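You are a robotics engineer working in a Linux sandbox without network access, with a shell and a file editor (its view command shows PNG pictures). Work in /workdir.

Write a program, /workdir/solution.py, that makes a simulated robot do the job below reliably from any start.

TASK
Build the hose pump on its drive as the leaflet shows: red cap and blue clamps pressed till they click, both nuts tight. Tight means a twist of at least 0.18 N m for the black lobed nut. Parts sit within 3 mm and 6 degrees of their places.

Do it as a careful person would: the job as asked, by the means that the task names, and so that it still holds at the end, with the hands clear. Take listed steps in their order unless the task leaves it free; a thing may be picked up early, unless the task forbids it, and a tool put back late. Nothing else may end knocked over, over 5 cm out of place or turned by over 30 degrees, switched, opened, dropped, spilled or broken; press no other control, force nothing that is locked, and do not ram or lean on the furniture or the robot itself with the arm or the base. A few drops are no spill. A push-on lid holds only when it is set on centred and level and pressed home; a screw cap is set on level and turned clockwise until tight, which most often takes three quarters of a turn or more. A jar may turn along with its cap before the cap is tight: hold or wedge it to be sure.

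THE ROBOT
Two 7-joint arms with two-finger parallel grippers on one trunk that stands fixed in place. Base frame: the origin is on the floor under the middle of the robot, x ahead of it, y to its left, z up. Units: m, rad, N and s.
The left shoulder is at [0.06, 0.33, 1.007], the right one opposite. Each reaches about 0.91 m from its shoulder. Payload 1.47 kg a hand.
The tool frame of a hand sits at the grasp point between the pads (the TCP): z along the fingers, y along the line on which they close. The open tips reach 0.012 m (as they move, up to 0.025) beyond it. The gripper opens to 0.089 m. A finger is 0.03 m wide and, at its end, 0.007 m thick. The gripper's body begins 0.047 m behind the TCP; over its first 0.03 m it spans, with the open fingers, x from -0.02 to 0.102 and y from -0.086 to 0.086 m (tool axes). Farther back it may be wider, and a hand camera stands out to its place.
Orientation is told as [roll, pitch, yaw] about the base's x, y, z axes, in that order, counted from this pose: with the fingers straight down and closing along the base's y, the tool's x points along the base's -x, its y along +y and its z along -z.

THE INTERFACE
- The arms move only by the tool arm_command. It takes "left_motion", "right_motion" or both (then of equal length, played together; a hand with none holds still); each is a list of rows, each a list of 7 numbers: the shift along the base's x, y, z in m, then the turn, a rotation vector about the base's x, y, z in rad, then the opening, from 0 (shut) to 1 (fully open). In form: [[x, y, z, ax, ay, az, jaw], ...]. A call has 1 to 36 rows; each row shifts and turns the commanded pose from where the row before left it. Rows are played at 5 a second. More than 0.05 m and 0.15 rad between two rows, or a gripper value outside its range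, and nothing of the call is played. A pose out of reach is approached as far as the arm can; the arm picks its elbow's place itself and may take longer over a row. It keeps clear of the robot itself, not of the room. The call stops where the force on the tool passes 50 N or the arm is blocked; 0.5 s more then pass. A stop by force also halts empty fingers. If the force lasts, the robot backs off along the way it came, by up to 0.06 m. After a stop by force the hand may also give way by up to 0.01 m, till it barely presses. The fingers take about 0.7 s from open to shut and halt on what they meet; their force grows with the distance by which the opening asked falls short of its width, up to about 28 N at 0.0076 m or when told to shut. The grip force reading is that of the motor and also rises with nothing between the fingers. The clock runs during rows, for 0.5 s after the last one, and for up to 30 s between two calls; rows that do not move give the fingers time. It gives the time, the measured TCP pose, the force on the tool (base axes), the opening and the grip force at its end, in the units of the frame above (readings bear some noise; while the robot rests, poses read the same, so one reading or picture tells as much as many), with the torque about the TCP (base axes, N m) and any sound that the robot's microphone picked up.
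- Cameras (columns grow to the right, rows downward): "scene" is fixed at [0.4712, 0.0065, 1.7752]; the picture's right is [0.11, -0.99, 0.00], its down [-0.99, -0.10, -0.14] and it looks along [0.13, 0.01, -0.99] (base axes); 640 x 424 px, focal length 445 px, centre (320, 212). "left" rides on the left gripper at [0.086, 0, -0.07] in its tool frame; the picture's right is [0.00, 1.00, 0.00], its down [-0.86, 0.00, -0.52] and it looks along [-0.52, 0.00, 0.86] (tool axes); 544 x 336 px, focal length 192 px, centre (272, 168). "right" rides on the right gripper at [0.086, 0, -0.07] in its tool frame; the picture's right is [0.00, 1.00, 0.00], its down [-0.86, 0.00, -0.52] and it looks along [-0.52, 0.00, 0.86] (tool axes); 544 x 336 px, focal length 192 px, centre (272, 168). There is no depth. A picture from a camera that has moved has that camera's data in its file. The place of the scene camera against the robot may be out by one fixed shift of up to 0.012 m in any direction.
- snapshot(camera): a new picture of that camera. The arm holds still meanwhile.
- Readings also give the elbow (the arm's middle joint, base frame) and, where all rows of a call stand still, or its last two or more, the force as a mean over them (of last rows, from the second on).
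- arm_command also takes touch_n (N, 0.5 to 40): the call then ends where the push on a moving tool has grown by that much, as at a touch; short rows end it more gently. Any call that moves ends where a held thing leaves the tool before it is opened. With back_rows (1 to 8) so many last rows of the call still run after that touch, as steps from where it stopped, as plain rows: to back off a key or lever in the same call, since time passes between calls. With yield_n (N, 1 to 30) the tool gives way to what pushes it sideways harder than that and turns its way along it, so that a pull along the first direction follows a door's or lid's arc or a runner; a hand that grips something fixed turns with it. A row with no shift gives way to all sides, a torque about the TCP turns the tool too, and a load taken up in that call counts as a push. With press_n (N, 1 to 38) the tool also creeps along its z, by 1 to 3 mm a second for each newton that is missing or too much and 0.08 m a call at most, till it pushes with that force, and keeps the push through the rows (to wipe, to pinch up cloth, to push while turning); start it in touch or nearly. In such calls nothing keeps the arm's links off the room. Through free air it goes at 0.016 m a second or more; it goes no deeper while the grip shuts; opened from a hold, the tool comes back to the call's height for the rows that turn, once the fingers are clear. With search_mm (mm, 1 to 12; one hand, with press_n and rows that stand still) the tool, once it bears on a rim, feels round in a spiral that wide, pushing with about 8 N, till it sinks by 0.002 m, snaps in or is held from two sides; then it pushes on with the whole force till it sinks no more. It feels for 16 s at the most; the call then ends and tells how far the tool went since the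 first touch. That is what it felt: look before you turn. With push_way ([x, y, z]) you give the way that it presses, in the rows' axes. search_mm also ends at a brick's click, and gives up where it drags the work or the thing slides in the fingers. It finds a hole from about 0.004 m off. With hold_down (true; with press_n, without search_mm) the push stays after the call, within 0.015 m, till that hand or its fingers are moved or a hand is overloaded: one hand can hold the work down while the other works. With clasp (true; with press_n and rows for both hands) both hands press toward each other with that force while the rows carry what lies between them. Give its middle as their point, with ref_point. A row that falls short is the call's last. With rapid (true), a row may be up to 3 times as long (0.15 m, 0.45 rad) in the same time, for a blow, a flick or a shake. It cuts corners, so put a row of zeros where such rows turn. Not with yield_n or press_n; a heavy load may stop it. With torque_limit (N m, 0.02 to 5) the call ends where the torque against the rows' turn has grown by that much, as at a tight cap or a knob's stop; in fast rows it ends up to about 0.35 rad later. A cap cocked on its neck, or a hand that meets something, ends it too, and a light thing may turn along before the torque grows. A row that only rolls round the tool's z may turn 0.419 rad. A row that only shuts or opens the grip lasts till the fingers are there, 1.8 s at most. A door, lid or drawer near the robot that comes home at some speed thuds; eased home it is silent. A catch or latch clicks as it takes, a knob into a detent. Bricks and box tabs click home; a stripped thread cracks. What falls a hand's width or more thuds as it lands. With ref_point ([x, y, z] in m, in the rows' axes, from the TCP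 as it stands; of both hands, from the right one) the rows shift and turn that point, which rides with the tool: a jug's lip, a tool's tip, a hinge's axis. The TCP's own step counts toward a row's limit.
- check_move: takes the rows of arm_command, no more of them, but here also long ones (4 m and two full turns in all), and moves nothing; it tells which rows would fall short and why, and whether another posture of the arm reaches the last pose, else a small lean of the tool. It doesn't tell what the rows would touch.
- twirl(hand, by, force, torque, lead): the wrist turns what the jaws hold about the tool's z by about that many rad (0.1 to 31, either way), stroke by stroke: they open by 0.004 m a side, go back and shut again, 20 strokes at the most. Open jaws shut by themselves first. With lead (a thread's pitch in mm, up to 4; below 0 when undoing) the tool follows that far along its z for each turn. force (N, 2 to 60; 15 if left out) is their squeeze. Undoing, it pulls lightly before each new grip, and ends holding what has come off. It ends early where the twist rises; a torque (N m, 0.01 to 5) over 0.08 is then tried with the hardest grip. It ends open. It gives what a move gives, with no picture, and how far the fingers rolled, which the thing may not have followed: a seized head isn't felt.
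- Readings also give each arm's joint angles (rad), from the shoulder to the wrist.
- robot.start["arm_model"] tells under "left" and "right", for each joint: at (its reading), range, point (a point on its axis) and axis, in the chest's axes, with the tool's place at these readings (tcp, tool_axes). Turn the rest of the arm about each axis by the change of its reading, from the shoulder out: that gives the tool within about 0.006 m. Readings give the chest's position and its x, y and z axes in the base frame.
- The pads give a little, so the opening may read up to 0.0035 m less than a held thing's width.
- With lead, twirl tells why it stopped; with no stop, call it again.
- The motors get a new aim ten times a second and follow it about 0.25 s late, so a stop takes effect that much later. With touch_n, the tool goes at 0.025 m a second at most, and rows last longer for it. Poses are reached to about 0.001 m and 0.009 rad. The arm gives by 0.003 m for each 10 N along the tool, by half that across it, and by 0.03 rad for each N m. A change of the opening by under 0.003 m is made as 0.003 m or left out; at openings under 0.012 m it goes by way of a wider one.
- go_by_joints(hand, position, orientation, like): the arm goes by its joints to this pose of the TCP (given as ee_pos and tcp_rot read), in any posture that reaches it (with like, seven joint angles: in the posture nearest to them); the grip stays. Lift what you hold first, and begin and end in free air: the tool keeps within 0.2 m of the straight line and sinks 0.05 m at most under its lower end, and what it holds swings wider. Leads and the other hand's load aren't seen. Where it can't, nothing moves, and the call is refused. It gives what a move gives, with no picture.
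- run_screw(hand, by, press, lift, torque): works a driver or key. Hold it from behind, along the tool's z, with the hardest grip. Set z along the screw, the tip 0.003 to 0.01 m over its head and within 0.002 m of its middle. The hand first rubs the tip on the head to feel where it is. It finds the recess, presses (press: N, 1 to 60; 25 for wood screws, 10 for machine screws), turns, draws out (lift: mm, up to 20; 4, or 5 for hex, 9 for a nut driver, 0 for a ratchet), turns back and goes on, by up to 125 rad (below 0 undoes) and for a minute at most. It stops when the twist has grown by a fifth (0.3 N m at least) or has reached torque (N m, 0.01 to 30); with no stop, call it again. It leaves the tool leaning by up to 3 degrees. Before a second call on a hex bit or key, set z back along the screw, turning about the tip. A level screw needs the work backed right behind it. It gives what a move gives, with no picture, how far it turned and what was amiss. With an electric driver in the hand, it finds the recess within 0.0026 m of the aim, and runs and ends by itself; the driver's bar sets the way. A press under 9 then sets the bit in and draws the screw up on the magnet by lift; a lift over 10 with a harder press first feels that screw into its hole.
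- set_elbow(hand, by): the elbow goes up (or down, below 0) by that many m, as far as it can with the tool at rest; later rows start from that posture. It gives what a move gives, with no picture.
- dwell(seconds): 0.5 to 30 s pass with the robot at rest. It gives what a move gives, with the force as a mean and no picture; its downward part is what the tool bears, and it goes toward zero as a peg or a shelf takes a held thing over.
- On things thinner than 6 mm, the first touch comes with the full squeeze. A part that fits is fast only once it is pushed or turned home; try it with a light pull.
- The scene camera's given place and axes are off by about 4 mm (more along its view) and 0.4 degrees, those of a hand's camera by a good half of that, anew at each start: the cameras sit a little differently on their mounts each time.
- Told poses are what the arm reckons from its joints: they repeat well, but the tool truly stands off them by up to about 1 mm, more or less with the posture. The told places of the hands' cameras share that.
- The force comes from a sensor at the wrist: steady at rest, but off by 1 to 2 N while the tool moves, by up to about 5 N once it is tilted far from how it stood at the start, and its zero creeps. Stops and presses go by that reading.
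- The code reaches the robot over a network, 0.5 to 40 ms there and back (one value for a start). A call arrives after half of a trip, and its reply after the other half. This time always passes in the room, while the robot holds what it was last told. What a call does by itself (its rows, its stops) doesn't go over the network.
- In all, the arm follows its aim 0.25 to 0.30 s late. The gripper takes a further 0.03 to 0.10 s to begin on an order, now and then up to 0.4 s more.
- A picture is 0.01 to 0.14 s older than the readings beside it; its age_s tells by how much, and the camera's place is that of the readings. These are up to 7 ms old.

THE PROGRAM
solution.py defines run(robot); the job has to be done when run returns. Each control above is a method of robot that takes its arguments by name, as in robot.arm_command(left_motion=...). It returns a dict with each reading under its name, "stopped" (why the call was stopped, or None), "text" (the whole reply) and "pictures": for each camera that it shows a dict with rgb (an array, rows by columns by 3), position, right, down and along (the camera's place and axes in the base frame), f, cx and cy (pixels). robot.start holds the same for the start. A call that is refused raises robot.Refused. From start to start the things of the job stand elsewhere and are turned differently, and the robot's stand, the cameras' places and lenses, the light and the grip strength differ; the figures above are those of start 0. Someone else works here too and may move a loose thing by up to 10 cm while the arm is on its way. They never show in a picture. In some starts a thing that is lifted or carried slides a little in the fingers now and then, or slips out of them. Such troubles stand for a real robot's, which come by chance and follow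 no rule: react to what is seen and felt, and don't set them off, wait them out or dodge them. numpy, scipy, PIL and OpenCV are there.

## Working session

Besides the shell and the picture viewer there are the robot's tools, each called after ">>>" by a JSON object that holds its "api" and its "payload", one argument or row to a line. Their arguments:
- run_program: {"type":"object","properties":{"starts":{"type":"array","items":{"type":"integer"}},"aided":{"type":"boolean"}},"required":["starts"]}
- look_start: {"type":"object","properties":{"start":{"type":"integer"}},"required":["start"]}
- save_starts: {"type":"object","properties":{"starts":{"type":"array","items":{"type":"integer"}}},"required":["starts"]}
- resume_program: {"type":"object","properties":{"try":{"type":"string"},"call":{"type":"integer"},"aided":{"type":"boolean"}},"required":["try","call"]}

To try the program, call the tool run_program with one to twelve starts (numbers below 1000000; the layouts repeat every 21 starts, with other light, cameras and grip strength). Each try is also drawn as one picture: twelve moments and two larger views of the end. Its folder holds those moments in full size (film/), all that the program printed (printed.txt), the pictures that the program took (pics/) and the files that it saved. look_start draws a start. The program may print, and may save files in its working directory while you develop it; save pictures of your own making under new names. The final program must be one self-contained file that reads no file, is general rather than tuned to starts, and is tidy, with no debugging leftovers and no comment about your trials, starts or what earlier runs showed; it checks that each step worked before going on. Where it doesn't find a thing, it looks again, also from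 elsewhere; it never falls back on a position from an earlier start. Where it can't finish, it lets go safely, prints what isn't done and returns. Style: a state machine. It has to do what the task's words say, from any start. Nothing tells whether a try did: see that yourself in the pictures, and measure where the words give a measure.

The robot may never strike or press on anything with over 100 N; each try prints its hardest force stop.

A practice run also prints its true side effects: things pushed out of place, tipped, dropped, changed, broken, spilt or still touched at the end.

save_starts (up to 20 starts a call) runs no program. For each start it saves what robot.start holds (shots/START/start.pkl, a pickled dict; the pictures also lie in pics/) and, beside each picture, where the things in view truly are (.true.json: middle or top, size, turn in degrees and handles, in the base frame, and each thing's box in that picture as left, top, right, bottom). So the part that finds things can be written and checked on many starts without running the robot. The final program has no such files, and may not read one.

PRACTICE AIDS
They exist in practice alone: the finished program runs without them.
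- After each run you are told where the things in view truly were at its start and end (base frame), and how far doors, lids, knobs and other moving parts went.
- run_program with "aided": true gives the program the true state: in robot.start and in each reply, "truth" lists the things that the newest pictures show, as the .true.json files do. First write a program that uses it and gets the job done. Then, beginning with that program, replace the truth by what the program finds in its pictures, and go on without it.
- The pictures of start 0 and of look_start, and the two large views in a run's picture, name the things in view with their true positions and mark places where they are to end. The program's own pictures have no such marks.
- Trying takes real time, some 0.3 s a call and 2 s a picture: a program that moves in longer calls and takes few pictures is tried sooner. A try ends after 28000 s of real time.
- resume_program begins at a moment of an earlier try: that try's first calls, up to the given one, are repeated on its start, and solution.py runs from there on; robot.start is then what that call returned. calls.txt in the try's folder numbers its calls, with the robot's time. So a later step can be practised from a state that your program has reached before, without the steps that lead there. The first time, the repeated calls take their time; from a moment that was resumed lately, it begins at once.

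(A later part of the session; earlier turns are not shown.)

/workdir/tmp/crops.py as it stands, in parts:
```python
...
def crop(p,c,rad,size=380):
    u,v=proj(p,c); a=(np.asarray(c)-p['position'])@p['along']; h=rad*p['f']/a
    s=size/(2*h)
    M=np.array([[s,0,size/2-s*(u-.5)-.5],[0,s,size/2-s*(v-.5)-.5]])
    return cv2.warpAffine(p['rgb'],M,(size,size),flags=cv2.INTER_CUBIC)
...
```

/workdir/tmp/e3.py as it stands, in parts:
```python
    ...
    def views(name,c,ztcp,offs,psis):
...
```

View /workdir/tmp/v.png

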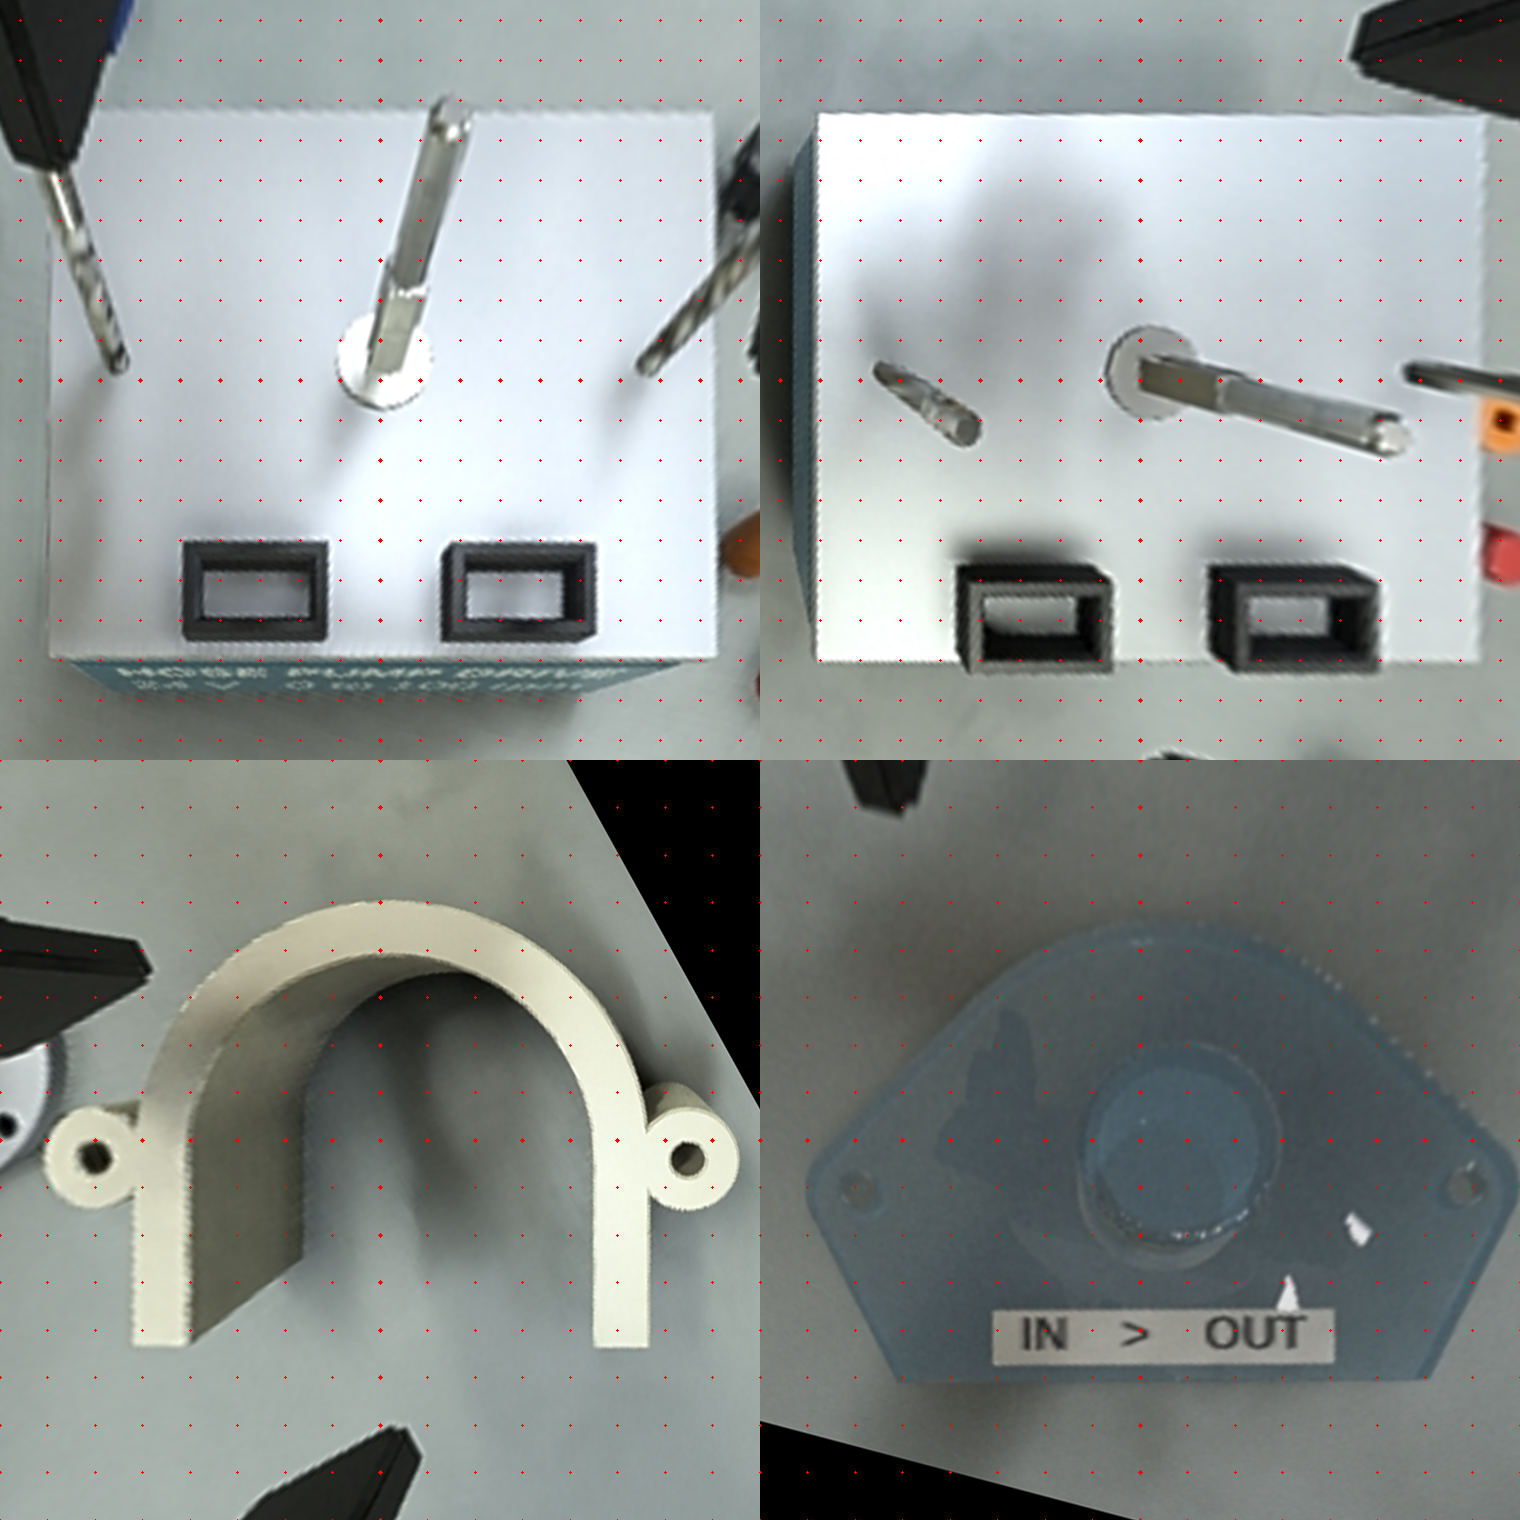

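View /workdir/tmp/v2.png

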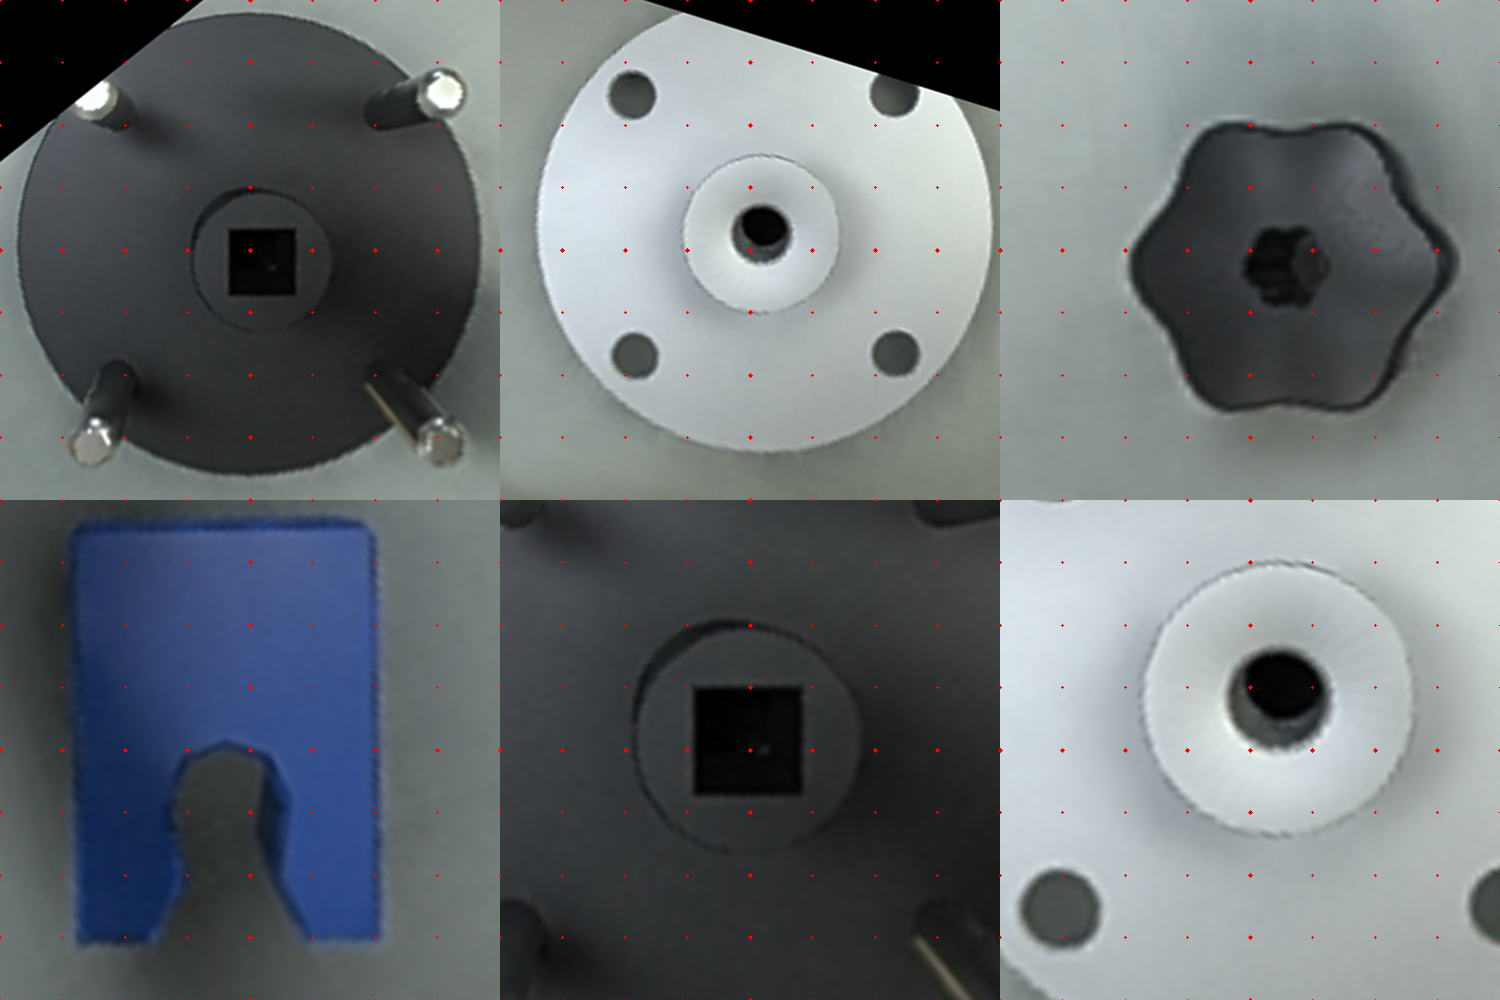

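```bash
mkdir -p /workdir/src; cd /workdir/src; cat > a_head.py <<'E'
import math
from functools import cached_property

import cv2
import numpy as np
from scipy.spatial.transform import Rotation

MM = 1e-3
DEG = math.pi / 180
BENCH_Z = 0.74
UP = np.array([0.0, 0.0, 1.0])


# ---------------------------------------------------------------- poses

def wrap(angle, period=2 * math.pi):
    return (angle + period / 2) % period - period / 2


def turn(vector):
    return Rotation.from_rotvec(vector).as_matrix()


def heading(angle):
    return np.array([math.cos(angle), math.sin(angle), 0.0])


class Pose:
    """A rigid frame: rotation R and origin t."""

    def __init__(self, R=np.eye(3), t=(0, 0, 0)):
        self.R = np.array(R, float)
        self.t = np.array(t, float)

    @staticmethod
    def level(x, y, z, yaw=0.0):
        return Pose(turn(UP * yaw), (x, y, z))

    def __matmul__(self, other):
        return Pose(self.R @ other.R, self.R @ other.t + self.t)

    def __call__(self, points):
        return np.asarray(points) @ self.R.T + self.t

    def inverse(self):
        return Pose(self.R.T, -self.R.T @ self.t)

    def shifted(self, shift):
        return Pose(self.R, self.t + shift)

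    @property
    def yaw(self):
        return math.atan2(self.R[1, 0], self.R[0, 0])

    @property
    def lean(self):
        return math.acos(np.clip(self.R[2, 2], -1, 1))


E
cat > b_shapes.py <<'E'
# ---------------------------------------------------------------- shapes (outlines in mm)

def arc(x, y, radius, first, last, count):
    angles = np.radians(np.linspace(first, last, count))
    return np.stack([x + radius * np.cos(angles), y + radius * np.sin(angles)], 1)


def circle(radius, x=0.0, y=0.0):
    return arc(x, y, radius, 0, 360, 49)[:-1]


def box(width, depth, x=0.0, y=0.0):
    return np.array([[-1, -1], [1, -1], [1, 1], [-1, 1]]) * [width / 2, depth / 2] + [x, y]


def along_outline(loop, spacing):
    """Evenly spaced points on a closed outline, and its direction at each."""
    sides = np.roll(loop, -1, 0) - loop
    lengths = np.linalg.norm(sides, axis=1)
    ends = np.cumsum(lengths)
    count = max(12, round(ends[-1] / spacing))
    at = (np.arange(count) + 0.5) * ends[-1] / count
    side = np.searchsorted(ends, at)
    ways = sides[side] / lengths[side, None]
    return loop[side] + ways * (at - ends[side] + lengths[side])[:, None], ways


class Prism:
    """An anticlockwise outline, with holes, drawn out from z0 to z1."""
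    CELL = 0.25 * MM
    SKIN = 0.4 * MM

    def __init__(self, outline, z0, z1, holes=(), foot=True, top=True):
        self.loops = [np.array(outline, float) * MM] + [np.array(h, float)[::-1] * MM for h in holes]
        self.z0, self.z1, self.foot, self.top = z0 * MM, z1 * MM, foot, top
        self.low = np.append(self.loops[0].min(0), self.z0)
        self.high = np.append(self.loops[0].max(0), self.z1)

    @cached_property
    def core(self):
        """Raster of the section, less a skin so that grazing rays pass."""
        width, height = np.ceil((self.high - self.low)[:2] / self.CELL).astype(int) + 1
        raster = np.zeros((height, width), np.uint8)
        loops = [np.round((loop - self.low[:2]) / self.CELL).astype(np.int32) for loop in self.loops]
        cv2.fillPoly(raster, loops, 1)
        return cv2.erode(raster, np.ones((5, 5), np.uint8), borderValue=0) > 0

    def blocks(self, points, eye):
        """Which of the lines from the points to the eye pass through the prism."""
        way = eye - points
        way = np.where(np.abs(way) < 1e-9, 1e-9, way)
        a, b = (self.low + self.SKIN - points) / way, (self.high - self.SKIN - points) / way
        enter = np.maximum(np.minimum(a, b).max(1), 0)
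        leave = np.minimum(np.maximum(a, b).min(1), 1)
        hit = enter < leave
        if hit.any():
            steps = enter[hit, None] + (leave - enter)[hit, None] * np.linspace(0, 1, 20)
            xy = points[hit, None, :2] + steps[..., None] * way[hit, None, :2]
            cell = np.round((xy - self.low[:2]) / self.CELL).astype(int)
            hit[hit] = self.core[cell[..., 1], cell[..., 0]].any(1)
        return hit

    def edges(self, eye, pixel):
        """Points, directions and weights of the edges that face the eye."""
        found = []
        for index, loop in enumerate(self.loops):
            xy, ways = along_outline(loop, 2.5 * pixel)
            outward = np.stack([ways[:, 1], -ways[:, 0]], 1)
            sight = np.append(eye[:2] - xy, np.full((len(xy), 1), eye[2] - self.z1), 1)
            facing = (sight[:, :2] * outward).sum(1) / np.linalg.norm(sight, axis=1)
            wall = facing * (self.z1 - self.z0) / pixel
            flat = np.append(ways, np.zeros((len(xy), 1)), 1)
            thin = (wall > 1) & (wall < 3)
            if self.top:
                z = np.where((wall > 0) & (wall < 3), (self.z0 + self.z1) / 2, self.z1)
                found.append((np.append(xy, z[:, None], 1), flat, np.where(thin, 0.25, 1.0), (index, 0)))
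            if self.foot:
                keep = (wall >= 3) | ((wall < 0) & (eye[2] < self.z0))
                z = np.full((keep.sum(), 1), self.z0)
                found.append((np.append(xy[keep], z, 1), flat[keep], np.full(keep.sum(), 0.4), (index, 1)))
            sides = np.roll(loop, -1, 0) - loop
            sides /= np.linalg.norm(sides, axis=1)[:, None]
            seen = ((eye[:2] - loop) * np.stack([sides[:, 1], -sides[:, 0]], 1)).sum(1) > 0
            sharp = (sides * np.roll(sides, 1, 0)).sum(1) < 0.7
            for corner in loop[(seen != np.roll(seen, 1)) | (sharp & seen)]:
                sight = eye - np.append(corner, self.z1)
                count = int((self.z1 - self.z0) * np.linalg.norm(sight[:2]) / np.linalg.norm(sight) / (2.5 * pixel))
                z = self.z0 + (np.arange(count) + 0.5) / max(count, 1) * (self.z1 - self.z0)
                points = np.append(np.tile(corner, (count, 1)), z[:, None], 1)
                found.append((points, np.tile(UP, (count, 1)), np.full(count, 0.7), (index, 2)))
        return found


E
cat > c_models.py <<'E'
PIN_XY = [29.5 * np.array([math.cos(a), math.sin(a)]) for a in np.radians([45, 135, 225, 315])]
DECK = 52.0
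STUD_X = 64.0
SOCKET_X, SOCKET_Y = 31.0, -54.0
DRIVE = [Prism(box(160, 132, 0, -4), 6, DECK),
         Prism(circle(11), DECK, DECK + 2, foot=False),
         Prism(box(8, 8), DECK + 2, DECK + 28, foot=False),
         Prism(circle(3.5), DECK + 28, 113, foot=False)]
DRIVE += [Prism(circle(3), DECK, 108) for _ in ()]
DRIVE += [Prism(circle(3, s * STUD_X), DECK, 108, foot=False) for s in (-1, 1)]
DRIVE += [Prism(box(32, 20, s * SOCKET_X, SOCKET_Y), DECK, DECK + 9, [box(25, 13, s * SOCKET_X, SOCKET_Y)]) for s in (-1, 1)]
ROTOR = [Prism(circle(36), 0, 4), Prism(circle(9), 4, 26, [box(8.6, 8.6)])] + [Prism(circle(3, *xy), 4, 33, foot=False) for xy in PIN_XY]
PLATE = [Prism(circle(36), 0, 3, [circle(3.7, *xy) for xy in PIN_XY]), Prism(circle(11), 3, 17, [circle(4)])]
ROLLER = [Prism(circle(9.75), 0, 20, [circle(3.5)])]
CAP = [Prism(circle(8.5), 0, 14)]
_a = np.radians(np.arange(0, 360, 5))
NUT = [Prism((11.9 + 1.1 * np.cos(6 * _a))[:, None] * np.stack([np.cos(_a), np.sin(_a)], 1), 0, 17, [circle(3.1)])]
CLAMP = [Prism([(-12, -16.5), (12, -16.5), (12, 16.5), (6, 16.5), (3.7, 11.5), (4.5, 5.5), (3.2, 2.3), (0, 1), (-3.2, 2.3), (-4.5, 5.5), (-3.7, 11.5), (-6, 16.5), (-12, 16.5)], 0, 12)]
_half = np.vstack([[(43, -40), (54.5, -40)], arc(STUD_X, 0, 10, -162, 162, 28), arc(0, 0, 54.5, 4, 88, 22)])
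TRACK = [Prism(np.vstack([_half, _half[::-1] * [-1, 1], arc(0, 0, 43, 180, 0, 46)]), 0, 36, [circle(3.7, s * STUD_X) for s in (-1, 1)])]
_half = np.vstack([[(55, -40)], arc(STUD_X, 0, 10, -26, 45, 7), arc(0, 0, 55, 45, 88, 12)])
COVER = [Prism(np.vstack([_half, _half[::-1] * [-1, 1]]), 0, 3, [circle(3.7, s * STUD_X) for s in (-1, 1)]),
         Prism(circle(16), 3, 29), Prism(box(70, 11, 0, -31), 3, 3.1)]
E
cat > d_fit.py <<'E'
# ---------------------------------------------------------------- fitting shapes to pictures

def lookup(image, uv):
    """Bilinear reading of an image at (rows, columns, 2) places; zero outside."""
    return cv2.remap(image, uv.astype(np.float32), None, cv2.INTER_LINEAR)


class View:
    """A picture with the place of its camera, and the solids that may hide things in it."""

    def __init__(self, picture, mount=Pose(), screens=()):
        self.rgb = np.asarray(picture["rgb"])
        axes = np.array([picture["right"], picture["down"], picture["along"]], float).T
        self.told = Pose(Rotation.from_matrix(axes).as_matrix(), picture["position"])
        self.mount = mount
        self.f = picture["f"]
        self.centre = np.array([picture["cx"], picture["cy"]]) - 0.5
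        self.screens = list(screens)

    @property
    def pose(self):
        return self.told @ self.mount

    @cached_property
    def slopes(self):
        image = cv2.GaussianBlur(self.rgb.astype(np.float32), (0, 0), 0.6)
        return cv2.Scharr(image, -1, 1, 0) / 32, cv2.Scharr(image, -1, 0, 1) / 32

    @cached_property
    def grain(self):
        return max(0.8, float(np.median(np.linalg.norm(self.slopes[0], axis=2))))

    def project(self, points):
        local = self.pose.inverse()(points)
        return self.centre + self.f * local[..., :2] / np.maximum(local[..., 2:], 1e-3)

    def inside(self, uv, margin=3):
        height, width = self.rgb.shape[:2]
        return (uv > margin).all(-1) & (uv < (width - 1 - margin, height - 1 - margin)).all(-1)

    def hidden(self, points, solids):
        out = np.zeros(len(points), bool)
        for shape, pose in solids:
            back = pose.inverse()
            local, eye = back(points), back(self.pose.t)
            for prism in shape:
                out |= prism.blocks(local, eye)
        return out

    def contrast(self, uv, normals, offsets):
        """How strong an edge runs across each normal, at these offsets in pixels."""
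        spots = uv[:, None] + normals[:, None] * offsets[:, None]
        tangents = (normals[:, ::-1] * [-1, 1])[:, None]
        slope_u, slope_v = (sum(lookup(s, spots + k * tangents) for k in (-1, 0, 1)) / 3 for s in self.slopes)
        across = slope_u * normals[:, None, :1] + slope_v * normals[:, None, 1:]
        along = slope_u * tangents[..., :1] + slope_v * tangents[..., 1:]
        return np.linalg.norm(across, axis=2), np.linalg.norm(along, axis=2)


class Edges:
    """The edges of a shape that a view should show, as points in the shape's own frame."""

    def __init__(self, view, shape, pose, others=()):
        self.view = view
        eye = pose.inverse()(view.pose.t)
        found, self.tags = [], []
        for k, prism in enumerate(shape):
            middle = pose((prism.low + prism.high) / 2)
            pixel = max(view.pose.inverse()(middle)[2], 0.04) / view.f
            for e in prism.edges(eye, pixel):
                found.append(e); self.tags += [(k, *e[3])] * len(e[0])
        points, ways, weights = (np.concatenate([edge[k] for edge in found]) for k in range(3))
        world = pose(points)
        keep = view.inside(view.project(world)) & ~view.hidden(world, [(shape, pose)])
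        self.possible = weights[keep].sum()
        keep &= ~view.hidden(world, list(others) + view.screens)
        self.points, self.ways, self.weights = points[keep], ways[keep], weights[keep]
        self.tags = np.array(self.tags)[keep]

    def placed(self, pose):
        """The points in the room and in the picture, and the edges' normals in the picture."""
        world = pose(self.points)
        uv = self.view.project(world)
        way = self.view.project(pose(self.points + 0.5 * MM * self.ways)) - uv
        way /= np.linalg.norm(way, axis=1)[:, None] + 1e-9
        return world, uv, way[:, ::-1] * [1, -1]

    def pull(self, world, normals):
        """Pixels along each normal for each metre that its point moves in the room."""
        camera = self.view.pose
        local = camera.inverse()(world)
        depth = local[:, 2:]
        rate = np.append(normals, -(normals * local[:, :2]).sum(1, keepdims=True) / depth, 1)
        return (rate * self.view.f / depth) @ camera.R.T

    def match(self, pose, spread):
        """For each point the offset to the likeliest edge of the picture, and its worth."""
        world, uv, normals = self.placed(pose)
        offsets = np.arange(-math.ceil(4 * spread) - 1, math.ceil(4 * spread) + 2) * 0.5
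        across, along = self.view.contrast(uv, normals, offsets)
        before, here, after = across[:, :-2], across[:, 1:-1], across[:, 2:]
        clear = np.maximum(here - along[:, 1:-1] - self.view.grain, 0)
        worth = clear / (clear + 4 * self.view.grain) * (here >= before) * (here > after)
        best = np.argmax(worth * np.exp(-0.5 * (offsets[1:-1] / spread) ** 2), 1)
        before, here, after, worth = (a[np.arange(len(best)), best] for a in (before, here, after, worth))
        vertex = 0.25 * (before - after) / np.minimum(before - 2 * here + after, -1e-6)
        return world, normals, offsets[1:-1][best] + np.clip(vertex, -0.25, 0.25), worth
E
cat > ../tmp/lib.py <<'E'
import pickle, sys, json, glob, time
from PIL import Image
for _f in sorted(glob.glob('/workdir/src/[a-z]_*.py')): exec(compile(open(_f).read(),_f,'exec'))
np.set_printoptions(precision=4,suppress=True,linewidth=160)
def grid(ims,cols,out='/workdir/tmp/v.png'):
    ims=list(ims)
    while len(ims)%cols: ims.append(np.zeros_like(ims[0]))
    Image.fromarray(np.vstack([np.hstack(ims[i:i+cols]) for i in range(0,len(ims),cols)])).save(out)
def overlay(view,items,size=500,pad=1.25,text=None,others=()):
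    uvs=[]
    for shape,pose in items:
        e=Edges(view,shape,pose,[it for it in items if it[1] is not pose]+list(others)); uvs.append(e.placed(pose)[1])
    a=np.vstack(uvs)
    if len(a)==0: a=np.array([[0,0],[544,336.]])
    c=(a.min(0)+a.max(0))/2; h=(a.max(0)-a.min(0)).max()/2*pad+2; s=size/(2*h)
    M=np.array([[s,0,size/2-s*c[0]],[0,s,size/2-s*c[1]]])
    im=cv2.warpAffine(view.rgb,M,(size,size),flags=cv2.INTER_CUBIC)
    for k,uv in enumerate(uvs):
        for p in uv: cv2.circle(im,tuple(np.round(((p-c)*s+size/2)*16).astype(int)),12,[(0,255,0),(255,0,255),(0,255,255)][k%3],-1,cv2.LINE_AA,4)
    if text: cv2.putText(im,text,(4,14),0,0.5,(255,255,0),1)
    return im
E
cat > ../tmp/dims.py <<'E'
exec(open('/workdir/tmp/lib.py').read())
V=pickle.load(open('/workdir/runs/007_start8/views.pkl','rb'))
S=dict(rotor=(ROTOR,Pose.level(.485,.434,.74,110*DEG)),plate=(PLATE,Pose.level(.551,.554,.74,87*DEG)),
 track=(TRACK,Pose.level(.693,.512,.74,-13*DEG)@Pose.level(0,-.0073,0)),drive=(DRIVE,Pose.level(.689,.232,.74,-173*DEG)@Pose.level(0,.004,0)),
 cap=(CAP,Pose.level(.54,.277,.74)),nut=(NUT,Pose.level(.529,-.018,.74,-177*DEG)),clamp=(CLAMP,Pose.level(.48,.028,.74,(163+180)*DEG)),roller=(ROLLER,Pose.level(.496,-.077,.74)))
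if len(sys.argv)>1 and sys.argv[1]=='cover': S=dict(cover=(COVER,Pose.level(.661,-.021,.74,-138*DEG)@Pose.level(0,-.0075,0)))
names=list(S); views={n:[View(v) for v in V if v['name']==n] for n in names}
mount=Pose(); poses={n:S[n][1] for n in names}
def step(spread,dims=False):
    global mount
    rows=[];extra={}
    for i,n in enumerate(names):
        for v in views[n]:
            v.mount=mount
            e=Edges(v,S[n][0],poses[n])
            if len(e.points)<5: continue
            w,nr,off,worth=e.match(poses[n],spread); g=e.pull(w,nr)
            J=np.zeros((len(w),6+3*len(names)+400))
            cam=v.pose; J[:,:3]=-g@cam.R; J[:,3:6]=-np.cross(w-cam.t,g)@cam.R
            J[:,6+3*i:8+3*i]=g[:,:2]; J[:,8+3*i]=np.cross(w-poses[n].t,g)[:,2]
            if dims:
                gl=g@poses[n].R
                for j,(k,l,kind) in enumerate(e.tags):
                    pr=S[n][0][k]; loop=pr.loops[l]
                    def add(key,val): J[j,6+3*len(names)+extra.setdefault((n,k,l,key),len(extra))]+=val
                    if kind==2:
                        o=e.points[j,:2]-loop.mean(0); o/=np.linalg.norm(o)
                        if l: o=-o
                    else: o=np.array([e.ways[j,1],-e.ways[j,0]])
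                    add('r',gl[j,:2]@o)
                    if kind==0: 
                        kk=(n,k,0,'z1'); J[j,6+3*len(names)+extra.setdefault(kk,len(extra))]+=gl[j,2]
                    if kind==1 and pr.z0>0: add('z0',gl[j,2])
                    if (k or l) and n!='drive' or (n=='drive' and k!=3): add('x',gl[j,0]); add('y',gl[j,1])
            wt=e.weights*worth*np.exp(-0.5*(off/spread)**2)
            rows.append((J,off,wt))
    J=np.vstack([r[0] for r in rows]); off=np.concatenate([r[1] for r in rows]); wt=np.concatenate([r[2] for r in rows])
    sig=np.full(J.shape[1],0.003); sig[3:6]=0.01; sig[8:6+3*len(names):3]=0.1
    H=J.T@(J*wt[:,None])+np.diag(0.25/sig**2); x=np.linalg.solve(H,J.T@(wt*off))
    rms=np.sqrt((wt*(off-J@x)**2).sum()/wt.sum())
    if dims:
        cur=None
        print('dmount',x[:6]*1000,'rms',rms)
        for key in sorted(extra):
            if key[:3]!=cur: print('\n',key[:3],end=' '); cur=key[:3]
            print(key[3],f'{x[6+3*len(names)+extra[key]]*1000:+.2f}',end='  ')
        print(); return
    mount=mount@Pose(turn(x[3:6]),x[:3])
    for i,n in enumerate(names):
        d=x[6+3*i:9+3*i]; poses[n]=Pose(turn(UP*d[2])@poses[n].R,poses[n].t+[d[0],d[1],0])
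    return rms
for sp in [5,5,4,4,3,3,2,2,1.5,1.5,1,1,1]: r=step(sp)
print(r,mount.t,Rotation.from_matrix(mount.R).as_rotvec()/DEG)
for n in names: print(n,poses[n].t,poses[n].yaw/DEG)
step(1.5,True)
for n in names:
    for v in views[n]: v.mount=mount
pickle.dump((mount.R,mount.t),open('/workdir/tmp/mount8%s.pkl'%(len(sys.argv)>1),'wb'))
o=lambda n,i,s=500:overlay(views[n][i],[(S[n][0],poses[n])],s)
if 'cover' in S: grid([o('cover',i) for i in range(6)],3)
else:
  grid([o('drive',i,760) for i in (0,1,5,8)],2)
  grid([o('rotor',0),o('rotor',1),o('plate',0),o('plate',1),o('track',1),o('track',4),o('nut',3),o('clamp',5),o('cap',1)],3,'/workdir/tmp/v2.png')
E
time python3 ../tmp/dims.py
```

```text
0.739699832423598 [-0.0002  0.0021  0.002 ] [-0.2019  0.0586  0.355 ]
rotor [0.4846 0.4356 0.74  ] 109.67894671731698
plate [0.5499 0.5555 0.74  ] 87.18473172203362
track [0.6912 0.5066 0.74  ] -13.399041369765024
drive [0.6881 0.2297 0.74  ] -173.39256269026376
cap [0.5393 0.2792 0.74  ] -74.71946592127063
nut [ 0.5291 -0.0166  0.74  ] -177.20840566469454
clamp [0.4808 0.0291 0.74  ] -16.659939722796395
roller [ 0.4963 -0.0751  0.74  ] -9.487215584655726
dmount [ 0.3757  0.0292 -0.0144 -0.6206 -2.8353 -2.1075] rms 0.6774943901715179

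 ('cap', np.int64(0), np.int64(0)) r -0.24  z1 -0.24  
 ('clamp', np.int64(0), np.int64(0)) r -0.15  z1 +1.08  
 ('drive', np.int64(0), np.int64(0)) r -0.45  x +0.14  y -0.07  z0 -1.64  z1 +3.87  
 ('drive', np.int64(1), np.int64(0)) r +0.07  x -0.12  y -0.05  z1 +3.68  
 ('drive', np.int64(2), np.int64(0)) r -0.10  x -0.03  y -0.03  z1 +1.44  
 ('drive', np.int64(3), np.int64(0)) r -0.33  z1 -0.10  
 ('drive', np.int64(4), np.int64(0)) r -0.15  x +0.64  y -0.02  z1 -0.12  
 ('drive', np.int64(5), np.int64(0)) r -0.35  x -0.65  y -0.10  z1 +0.59  
 ('drive', np.int64(6), np.int64(0)) r +0.51  x +0.49  y -0.47  z0 +0.16  z1 +0.34  
 ('drive', np.int64(6), np.int64(1)) r +0.03  x +0.52  y -0.10  z0 +0.33  
 ('drive', np.int64(7), np.int64(0)) r +0.18  x +0.43  y -0.22  z0 +0.31  z1 +0.76  
 ('drive', np.int64(7), np.int64(1)) r -0.19  x +0.36  y -0.11  z0 +0.20  
 ('nut', np.int64(0), np.int64(0)) r -0.13  z1 +0.01  
 ('nut', np.int64(0), np.int64(1)) r -0.01  x -0.06  y -0.02  
 ('plate', np.int64(0), np.int64(0)) r -0.18  z1 +1.14  
 ('plate', np.int64(0), np.int64(1)) r -0.03  x -0.12  y -0.27  
 ('plate', np.int64(0), np.int64(2)) r -0.05  x +0.21  y -0.22  
 ('plate', np.int64(0), np.int64(3)) r -0.05  x +0.16  y +0.19  
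 ('plate', np.int64(0), np.int64(4)) r +0.03  x -0.28  y +0.23  
 ('plate', np.int64(1), np.int64(0)) r -0.14  x -0.10  y +0.07  z0 +1.41  z1 -0.45  
 ('plate', np.int64(1), np.int64(1)) r +0.05  x -0.01  y -0.08  z0 -3.06  
 ('roller', np.int64(0), np.int64(0)) r +0.01  z1 -1.02  
 ('roller', np.int64(0), np.int64(1)) r +0.25  x +0.05  y -0.12  
 ('rotor', np.int64(0), np.int64(0)) r -0.03  z1 +1.19  
 ('rotor', np.int64(1), np.int64(0)) r -0.19  x -0.04  y +0.07  z0 +1.22  z1 +0.39  
 ('rotor', np.int64(1), np.int64(1)) r +0.11  x +0.02  y +0.15  z0 +0.45  
 ('rotor', np.int64(2), np.int64(0)) r -0.18  x -0.19  y -0.31  z1 +0.35  
 ('rotor', np.int64(3), np.int64(0)) r -0.18  x +0.26  y -0.07  z1 -0.02  
 ('rotor', np.int64(4), np.int64(0)) r -0.24  x +0.07  y +0.41  z1 +0.07  
 ('rotor', np.int64(5), np.int64(0)) r -0.16  x -0.37  y +0.23  z1 +0.58  
 ('track', np.int64(0), np.int64(0)) r +0.08  z1 -0.81  
 ('track', np.int64(0), np.int64(1)) r +0.21  x +0.83  y -0.06  
 ('track', np.int64(0), np.int64(2)) r +0.12  x -0.50  y -0.06  
real	0m5.515s
user	0m7.120s
sys	0m0.639s
```

View /workdir/tmp/v.png

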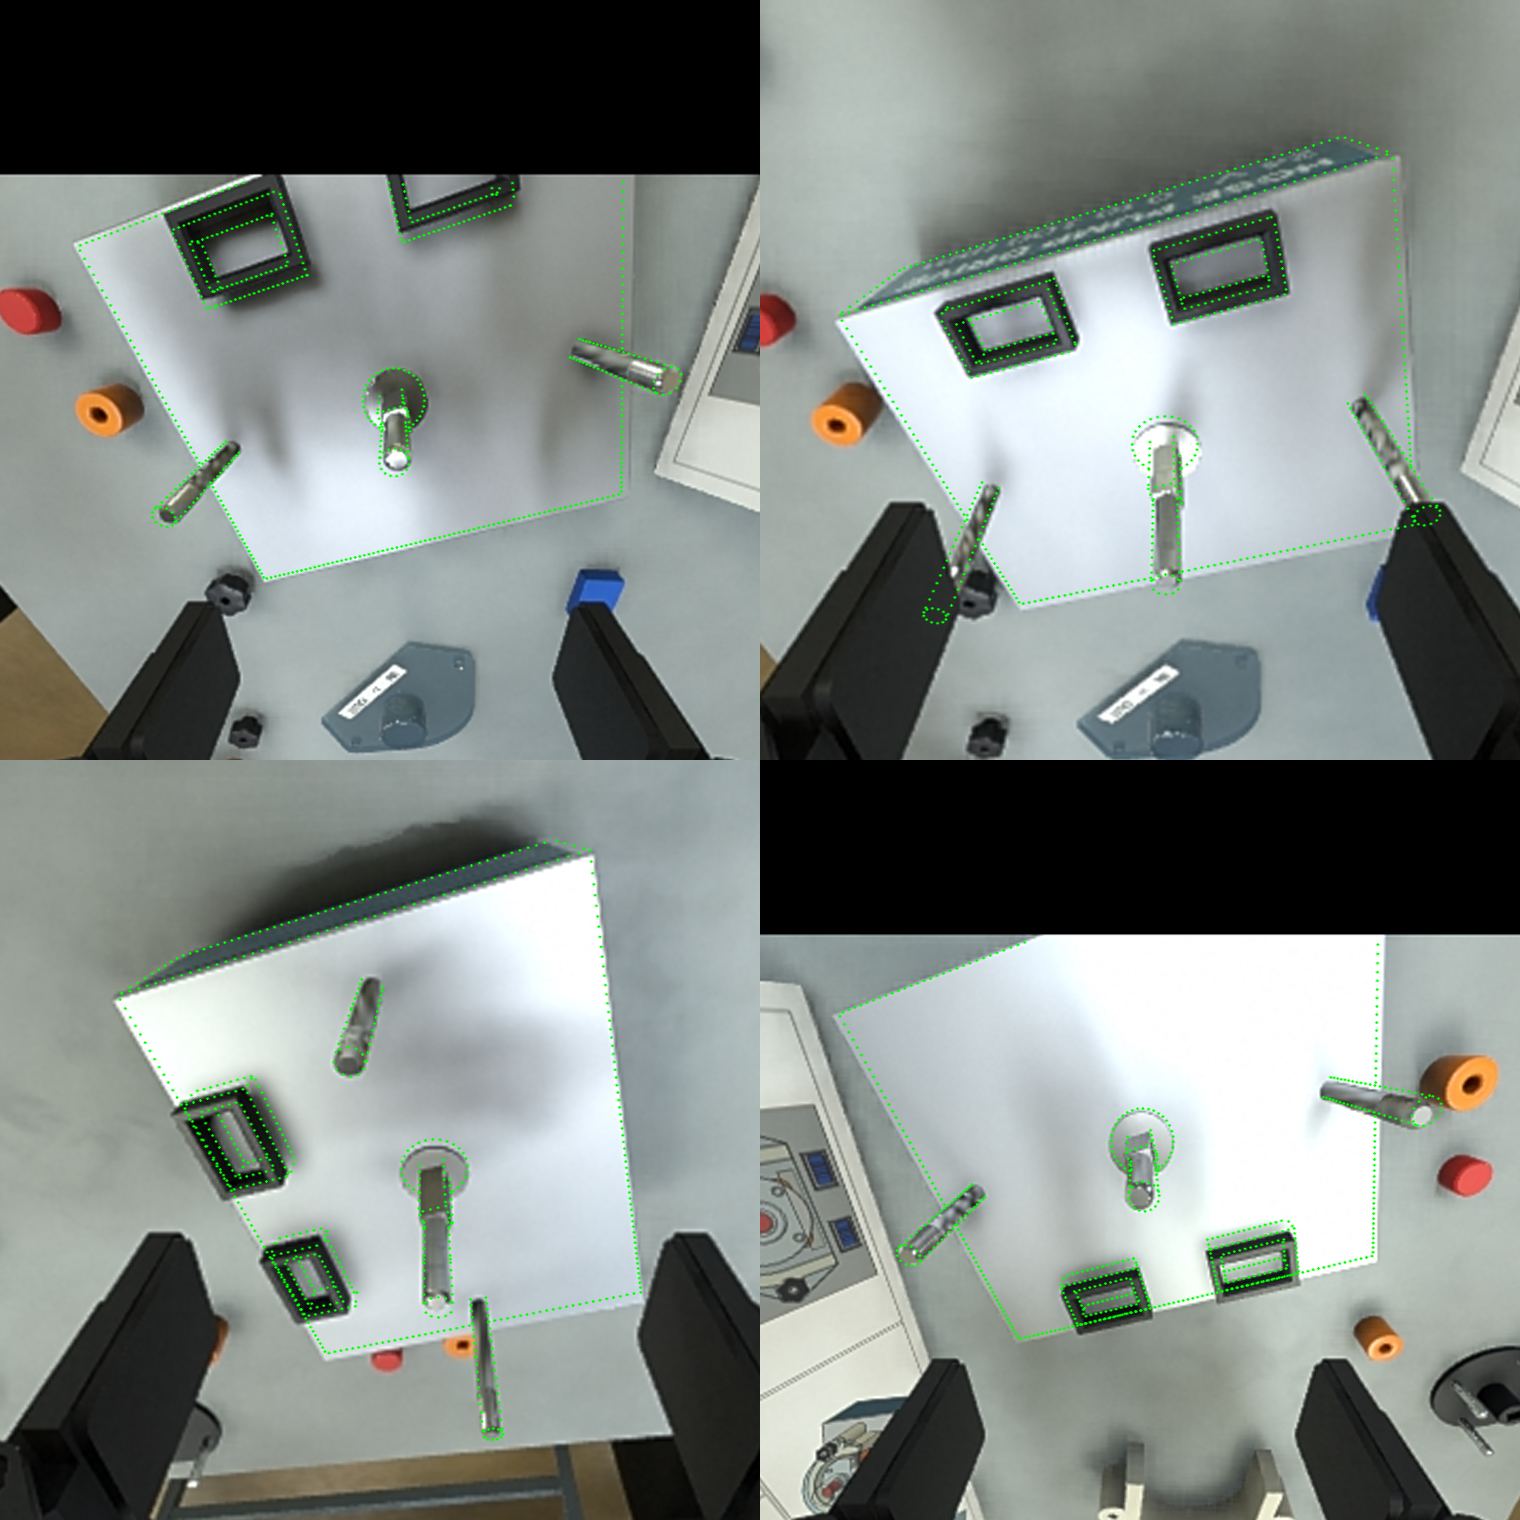

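```bash
cd /workdir/src; cat > c_models.py <<'E'
PIN_XY = [29.1 * np.array([math.cos(a), math.sin(a)]) for a in np.radians([45, 135, 225, 315])]
DECK = 56.0
STUD_X = 63.3
SOCKET_X, SOCKET_Y = 31.0, -54.0
DRIVE = [Prism(box(160, 132, 0, -4), 4, DECK),
         Prism(circle(11), DECK, DECK + 2, foot=False),
         Prism(box(8, 8), DECK + 2, DECK + 28, foot=False),
         Prism(circle(3.4), DECK + 28, 112.5, foot=False)]
DRIVE += [Prism(circle(2.8, s * STUD_X), DECK, 108, foot=False) for s in (-1, 1)]
DRIVE += [Prism(box(33, 21, s * SOCKET_X, SOCKET_Y), DECK, DECK + 9, [box(25, 13, s * SOCKET_X, SOCKET_Y)]) for s in (-1, 1)]
ROTOR = [Prism(circle(36), 0, 5), Prism(circle(9), 5, 26.5, [box(8.6, 8.6)])] + [Prism(circle(2.9, *xy), 5, 33, foot=False) for xy in PIN_XY]
PLATE = [Prism(circle(36), 0, 4, [circle(3.7, *xy) for xy in PIN_XY]), Prism(circle(11), 4, 17, [circle(4)])]
ROLLER = [Prism(circle(9.75), 0, 20, [circle(3.5)])]
CAP = [Prism(circle(8.4), 0, 14)]
_a = np.radians(np.arange(0, 360, 5))
NUT = [Prism((11.9 + 1.1 * np.cos(6 * _a))[:, None] * np.stack([np.cos(_a), np.sin(_a)], 1), 0, 17, [circle(3.1)])]
CLAMP = [Prism([(-12, -16.5), (12, -16.5), (12, 16.5), (6, 16.5), (3.7, 11.5), (4.5, 5.5), (3.2, 2.3), (0, 1), (-3.2, 2.3), (-4.5, 5.5), (-3.7, 11.5), (-6, 16.5), (-12, 16.5)], 0, 12)]
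_half = np.vstack([[(43, -40), (54.5, -40)], arc(STUD_X, 0, 10.5, -147, 147, 28), arc(0, 0, 54.5, 7, 88, 22)])
TRACK = [Prism(np.vstack([_half, _half[::-1] * [-1, 1], arc(0, 0, 43, 180, 0, 46)]), 0, 36, [circle(3.6, s * STUD_X) for s in (-1, 1)])]
_half = np.vstack([[(55, -40)], arc(STUD_X, 0, 10.5, -26, 45, 7), arc(0, 0, 55, 45, 88, 12)])
COVER = [Prism(np.vstack([_half, _half[::-1] * [-1, 1]]), 0, 4, [circle(3.7, s * STUD_X) for s in (-1, 1)]),
         Prism(circle(16), 4, 29), Prism(box(70, 11, 0, -31), 4, 4.1)]
E
sed -i 's/self.tags = np.array(self.tags)\[keep\]/self.tags = np.array(self.tags)[keep].tolist()/' d_fit.py
python3 ../tmp/dims.py; cp ../tmp/v.png ../tmp/v3.png; python3 ../tmp/dims.py cover
```

```text
0.5976693244471073 [0.0004 0.0026 0.0014] [-0.159  -0.2276  0.1568]
rotor [0.4846 0.4355 0.74  ] 109.63148338099055
plate [0.5499 0.5555 0.74  ] 87.23293701734175
track [0.6909 0.5067 0.74  ] -13.280463835010751
drive [0.6885 0.2299 0.74  ] -173.42010342160302
cap [0.5391 0.2791 0.74  ] 20.961801455605734
nut [ 0.529  -0.0164  0.74  ] -176.81020933146092
clamp [0.4806 0.0293 0.74  ] -17.075595861584357
roller [ 0.4971 -0.0762  0.74  ] -3.736878722273937
dmount [ 0.0351 -0.1887  0.4923 -0.3435 -0.12   -0.4274] rms 0.6023010413124941

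 ('cap', 0, 0) r -0.12  z1 -0.39  
 ('clamp', 0, 0) r -0.15  z1 +1.40  
 ('drive', 0, 0) r -0.42  x +0.35  y -0.15  z0 -0.31  z1 +0.53  
 ('drive', 1, 0) r +0.08  x +0.21  y +0.00  z1 +0.21  
 ('drive', 2, 0) r -0.13  x +0.03  y +0.01  z1 -0.49  
 ('drive', 3, 0) r -0.06  z1 -0.43  
 ('drive', 4, 0) r +0.05  x +0.38  y +0.06  z1 -0.06  
 ('drive', 5, 0) r -0.02  x -0.34  y +0.05  z1 +0.43  
 ('drive', 6, 0) r +0.15  x +0.89  y -0.27  z0 -2.17  z1 -1.08  
 ('drive', 6, 1) r -0.13  x +0.94  y +0.24  z0 -1.35  
 ('drive', 7, 0) r -0.13  x -0.04  y -0.18  z0 -1.30  z1 -0.66  
 ('drive', 7, 1) r -0.43  x +0.35  y +0.16  z0 -1.72  
 ('nut', 0, 0) r -0.11  z1 +0.04  
 ('nut', 0, 1) r -0.03  x -0.08  y -0.02  
 ('plate', 0, 0) r -0.20  z1 +0.45  
 ('plate', 0, 1) r +0.04  x +0.07  y -0.12  
 ('plate', 0, 2) r +0.04  x +0.08  y -0.05  
 ('plate', 0, 3) r +0.03  x -0.03  y +0.05  
 ('plate', 0, 4) r +0.08  x -0.09  y +0.02  
 ('plate', 1, 0) r -0.14  x -0.04  y +0.05  z0 +0.80  z1 -0.30  
 ('plate', 1, 1) r +0.07  x -0.02  y -0.06  z0 -3.09  
 ('roller', 0, 0) r +0.08  z1 -1.22  
 ('roller', 0, 1) r +0.27  x +0.10  y -0.11  
 ('rotor', 0, 0) r -0.10  z1 +0.65  
 ('rotor', 1, 0) r -0.18  x -0.10  y +0.08  z0 +0.61  z1 +0.13  
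 ('rotor', 1, 1) r +0.11  x -0.01  y +0.14  z0 +0.23  
 ('rotor', 2, 0) r -0.07  x -0.10  y -0.31  z1 +0.35  
 ('rotor', 3, 0) r -0.10  x +0.22  y +0.10  z1 +0.07  
 ('rotor', 4, 0) r -0.15  x -0.13  y +0.33  z1 +0.23  
 ('rotor', 5, 0) r -0.11  x -0.45  y +0.06  z1 +0.14  
 ('track', 0, 0) r +0.11  z1 -0.90  
 ('track', 0, 1) r +0.15  x +0.27  y -0.15  
 ('track', 0, 2) r +0.04  x -0.32  y -0.13  
0.4992218105009523 [0.0033 0.0014 0.0026] [0.0173 0.2519 0.0446]
cover [ 0.6552 -0.0161  0.74  ] -137.69134980797
dmount [ 0.1924 -0.4335  0.2413 -0.9573 -1.218  -1.0118] rms 0.5441317638780062

 ('cover', 0, 0) r +0.14  z1 -0.68  
 ('cover', 0, 1) r -0.02  x +0.10  y -0.20  
 ('cover', 0, 2) r +0.37  x -0.01  y +0.05  
 ('cover', 1, 0) r +0.04  x +0.11  y +0.02  z0 -1.45  z1 -1.35  
 ('cover', 2, 0) r +0.13  x +0.16  y -0.04  z1 +0.04  
```

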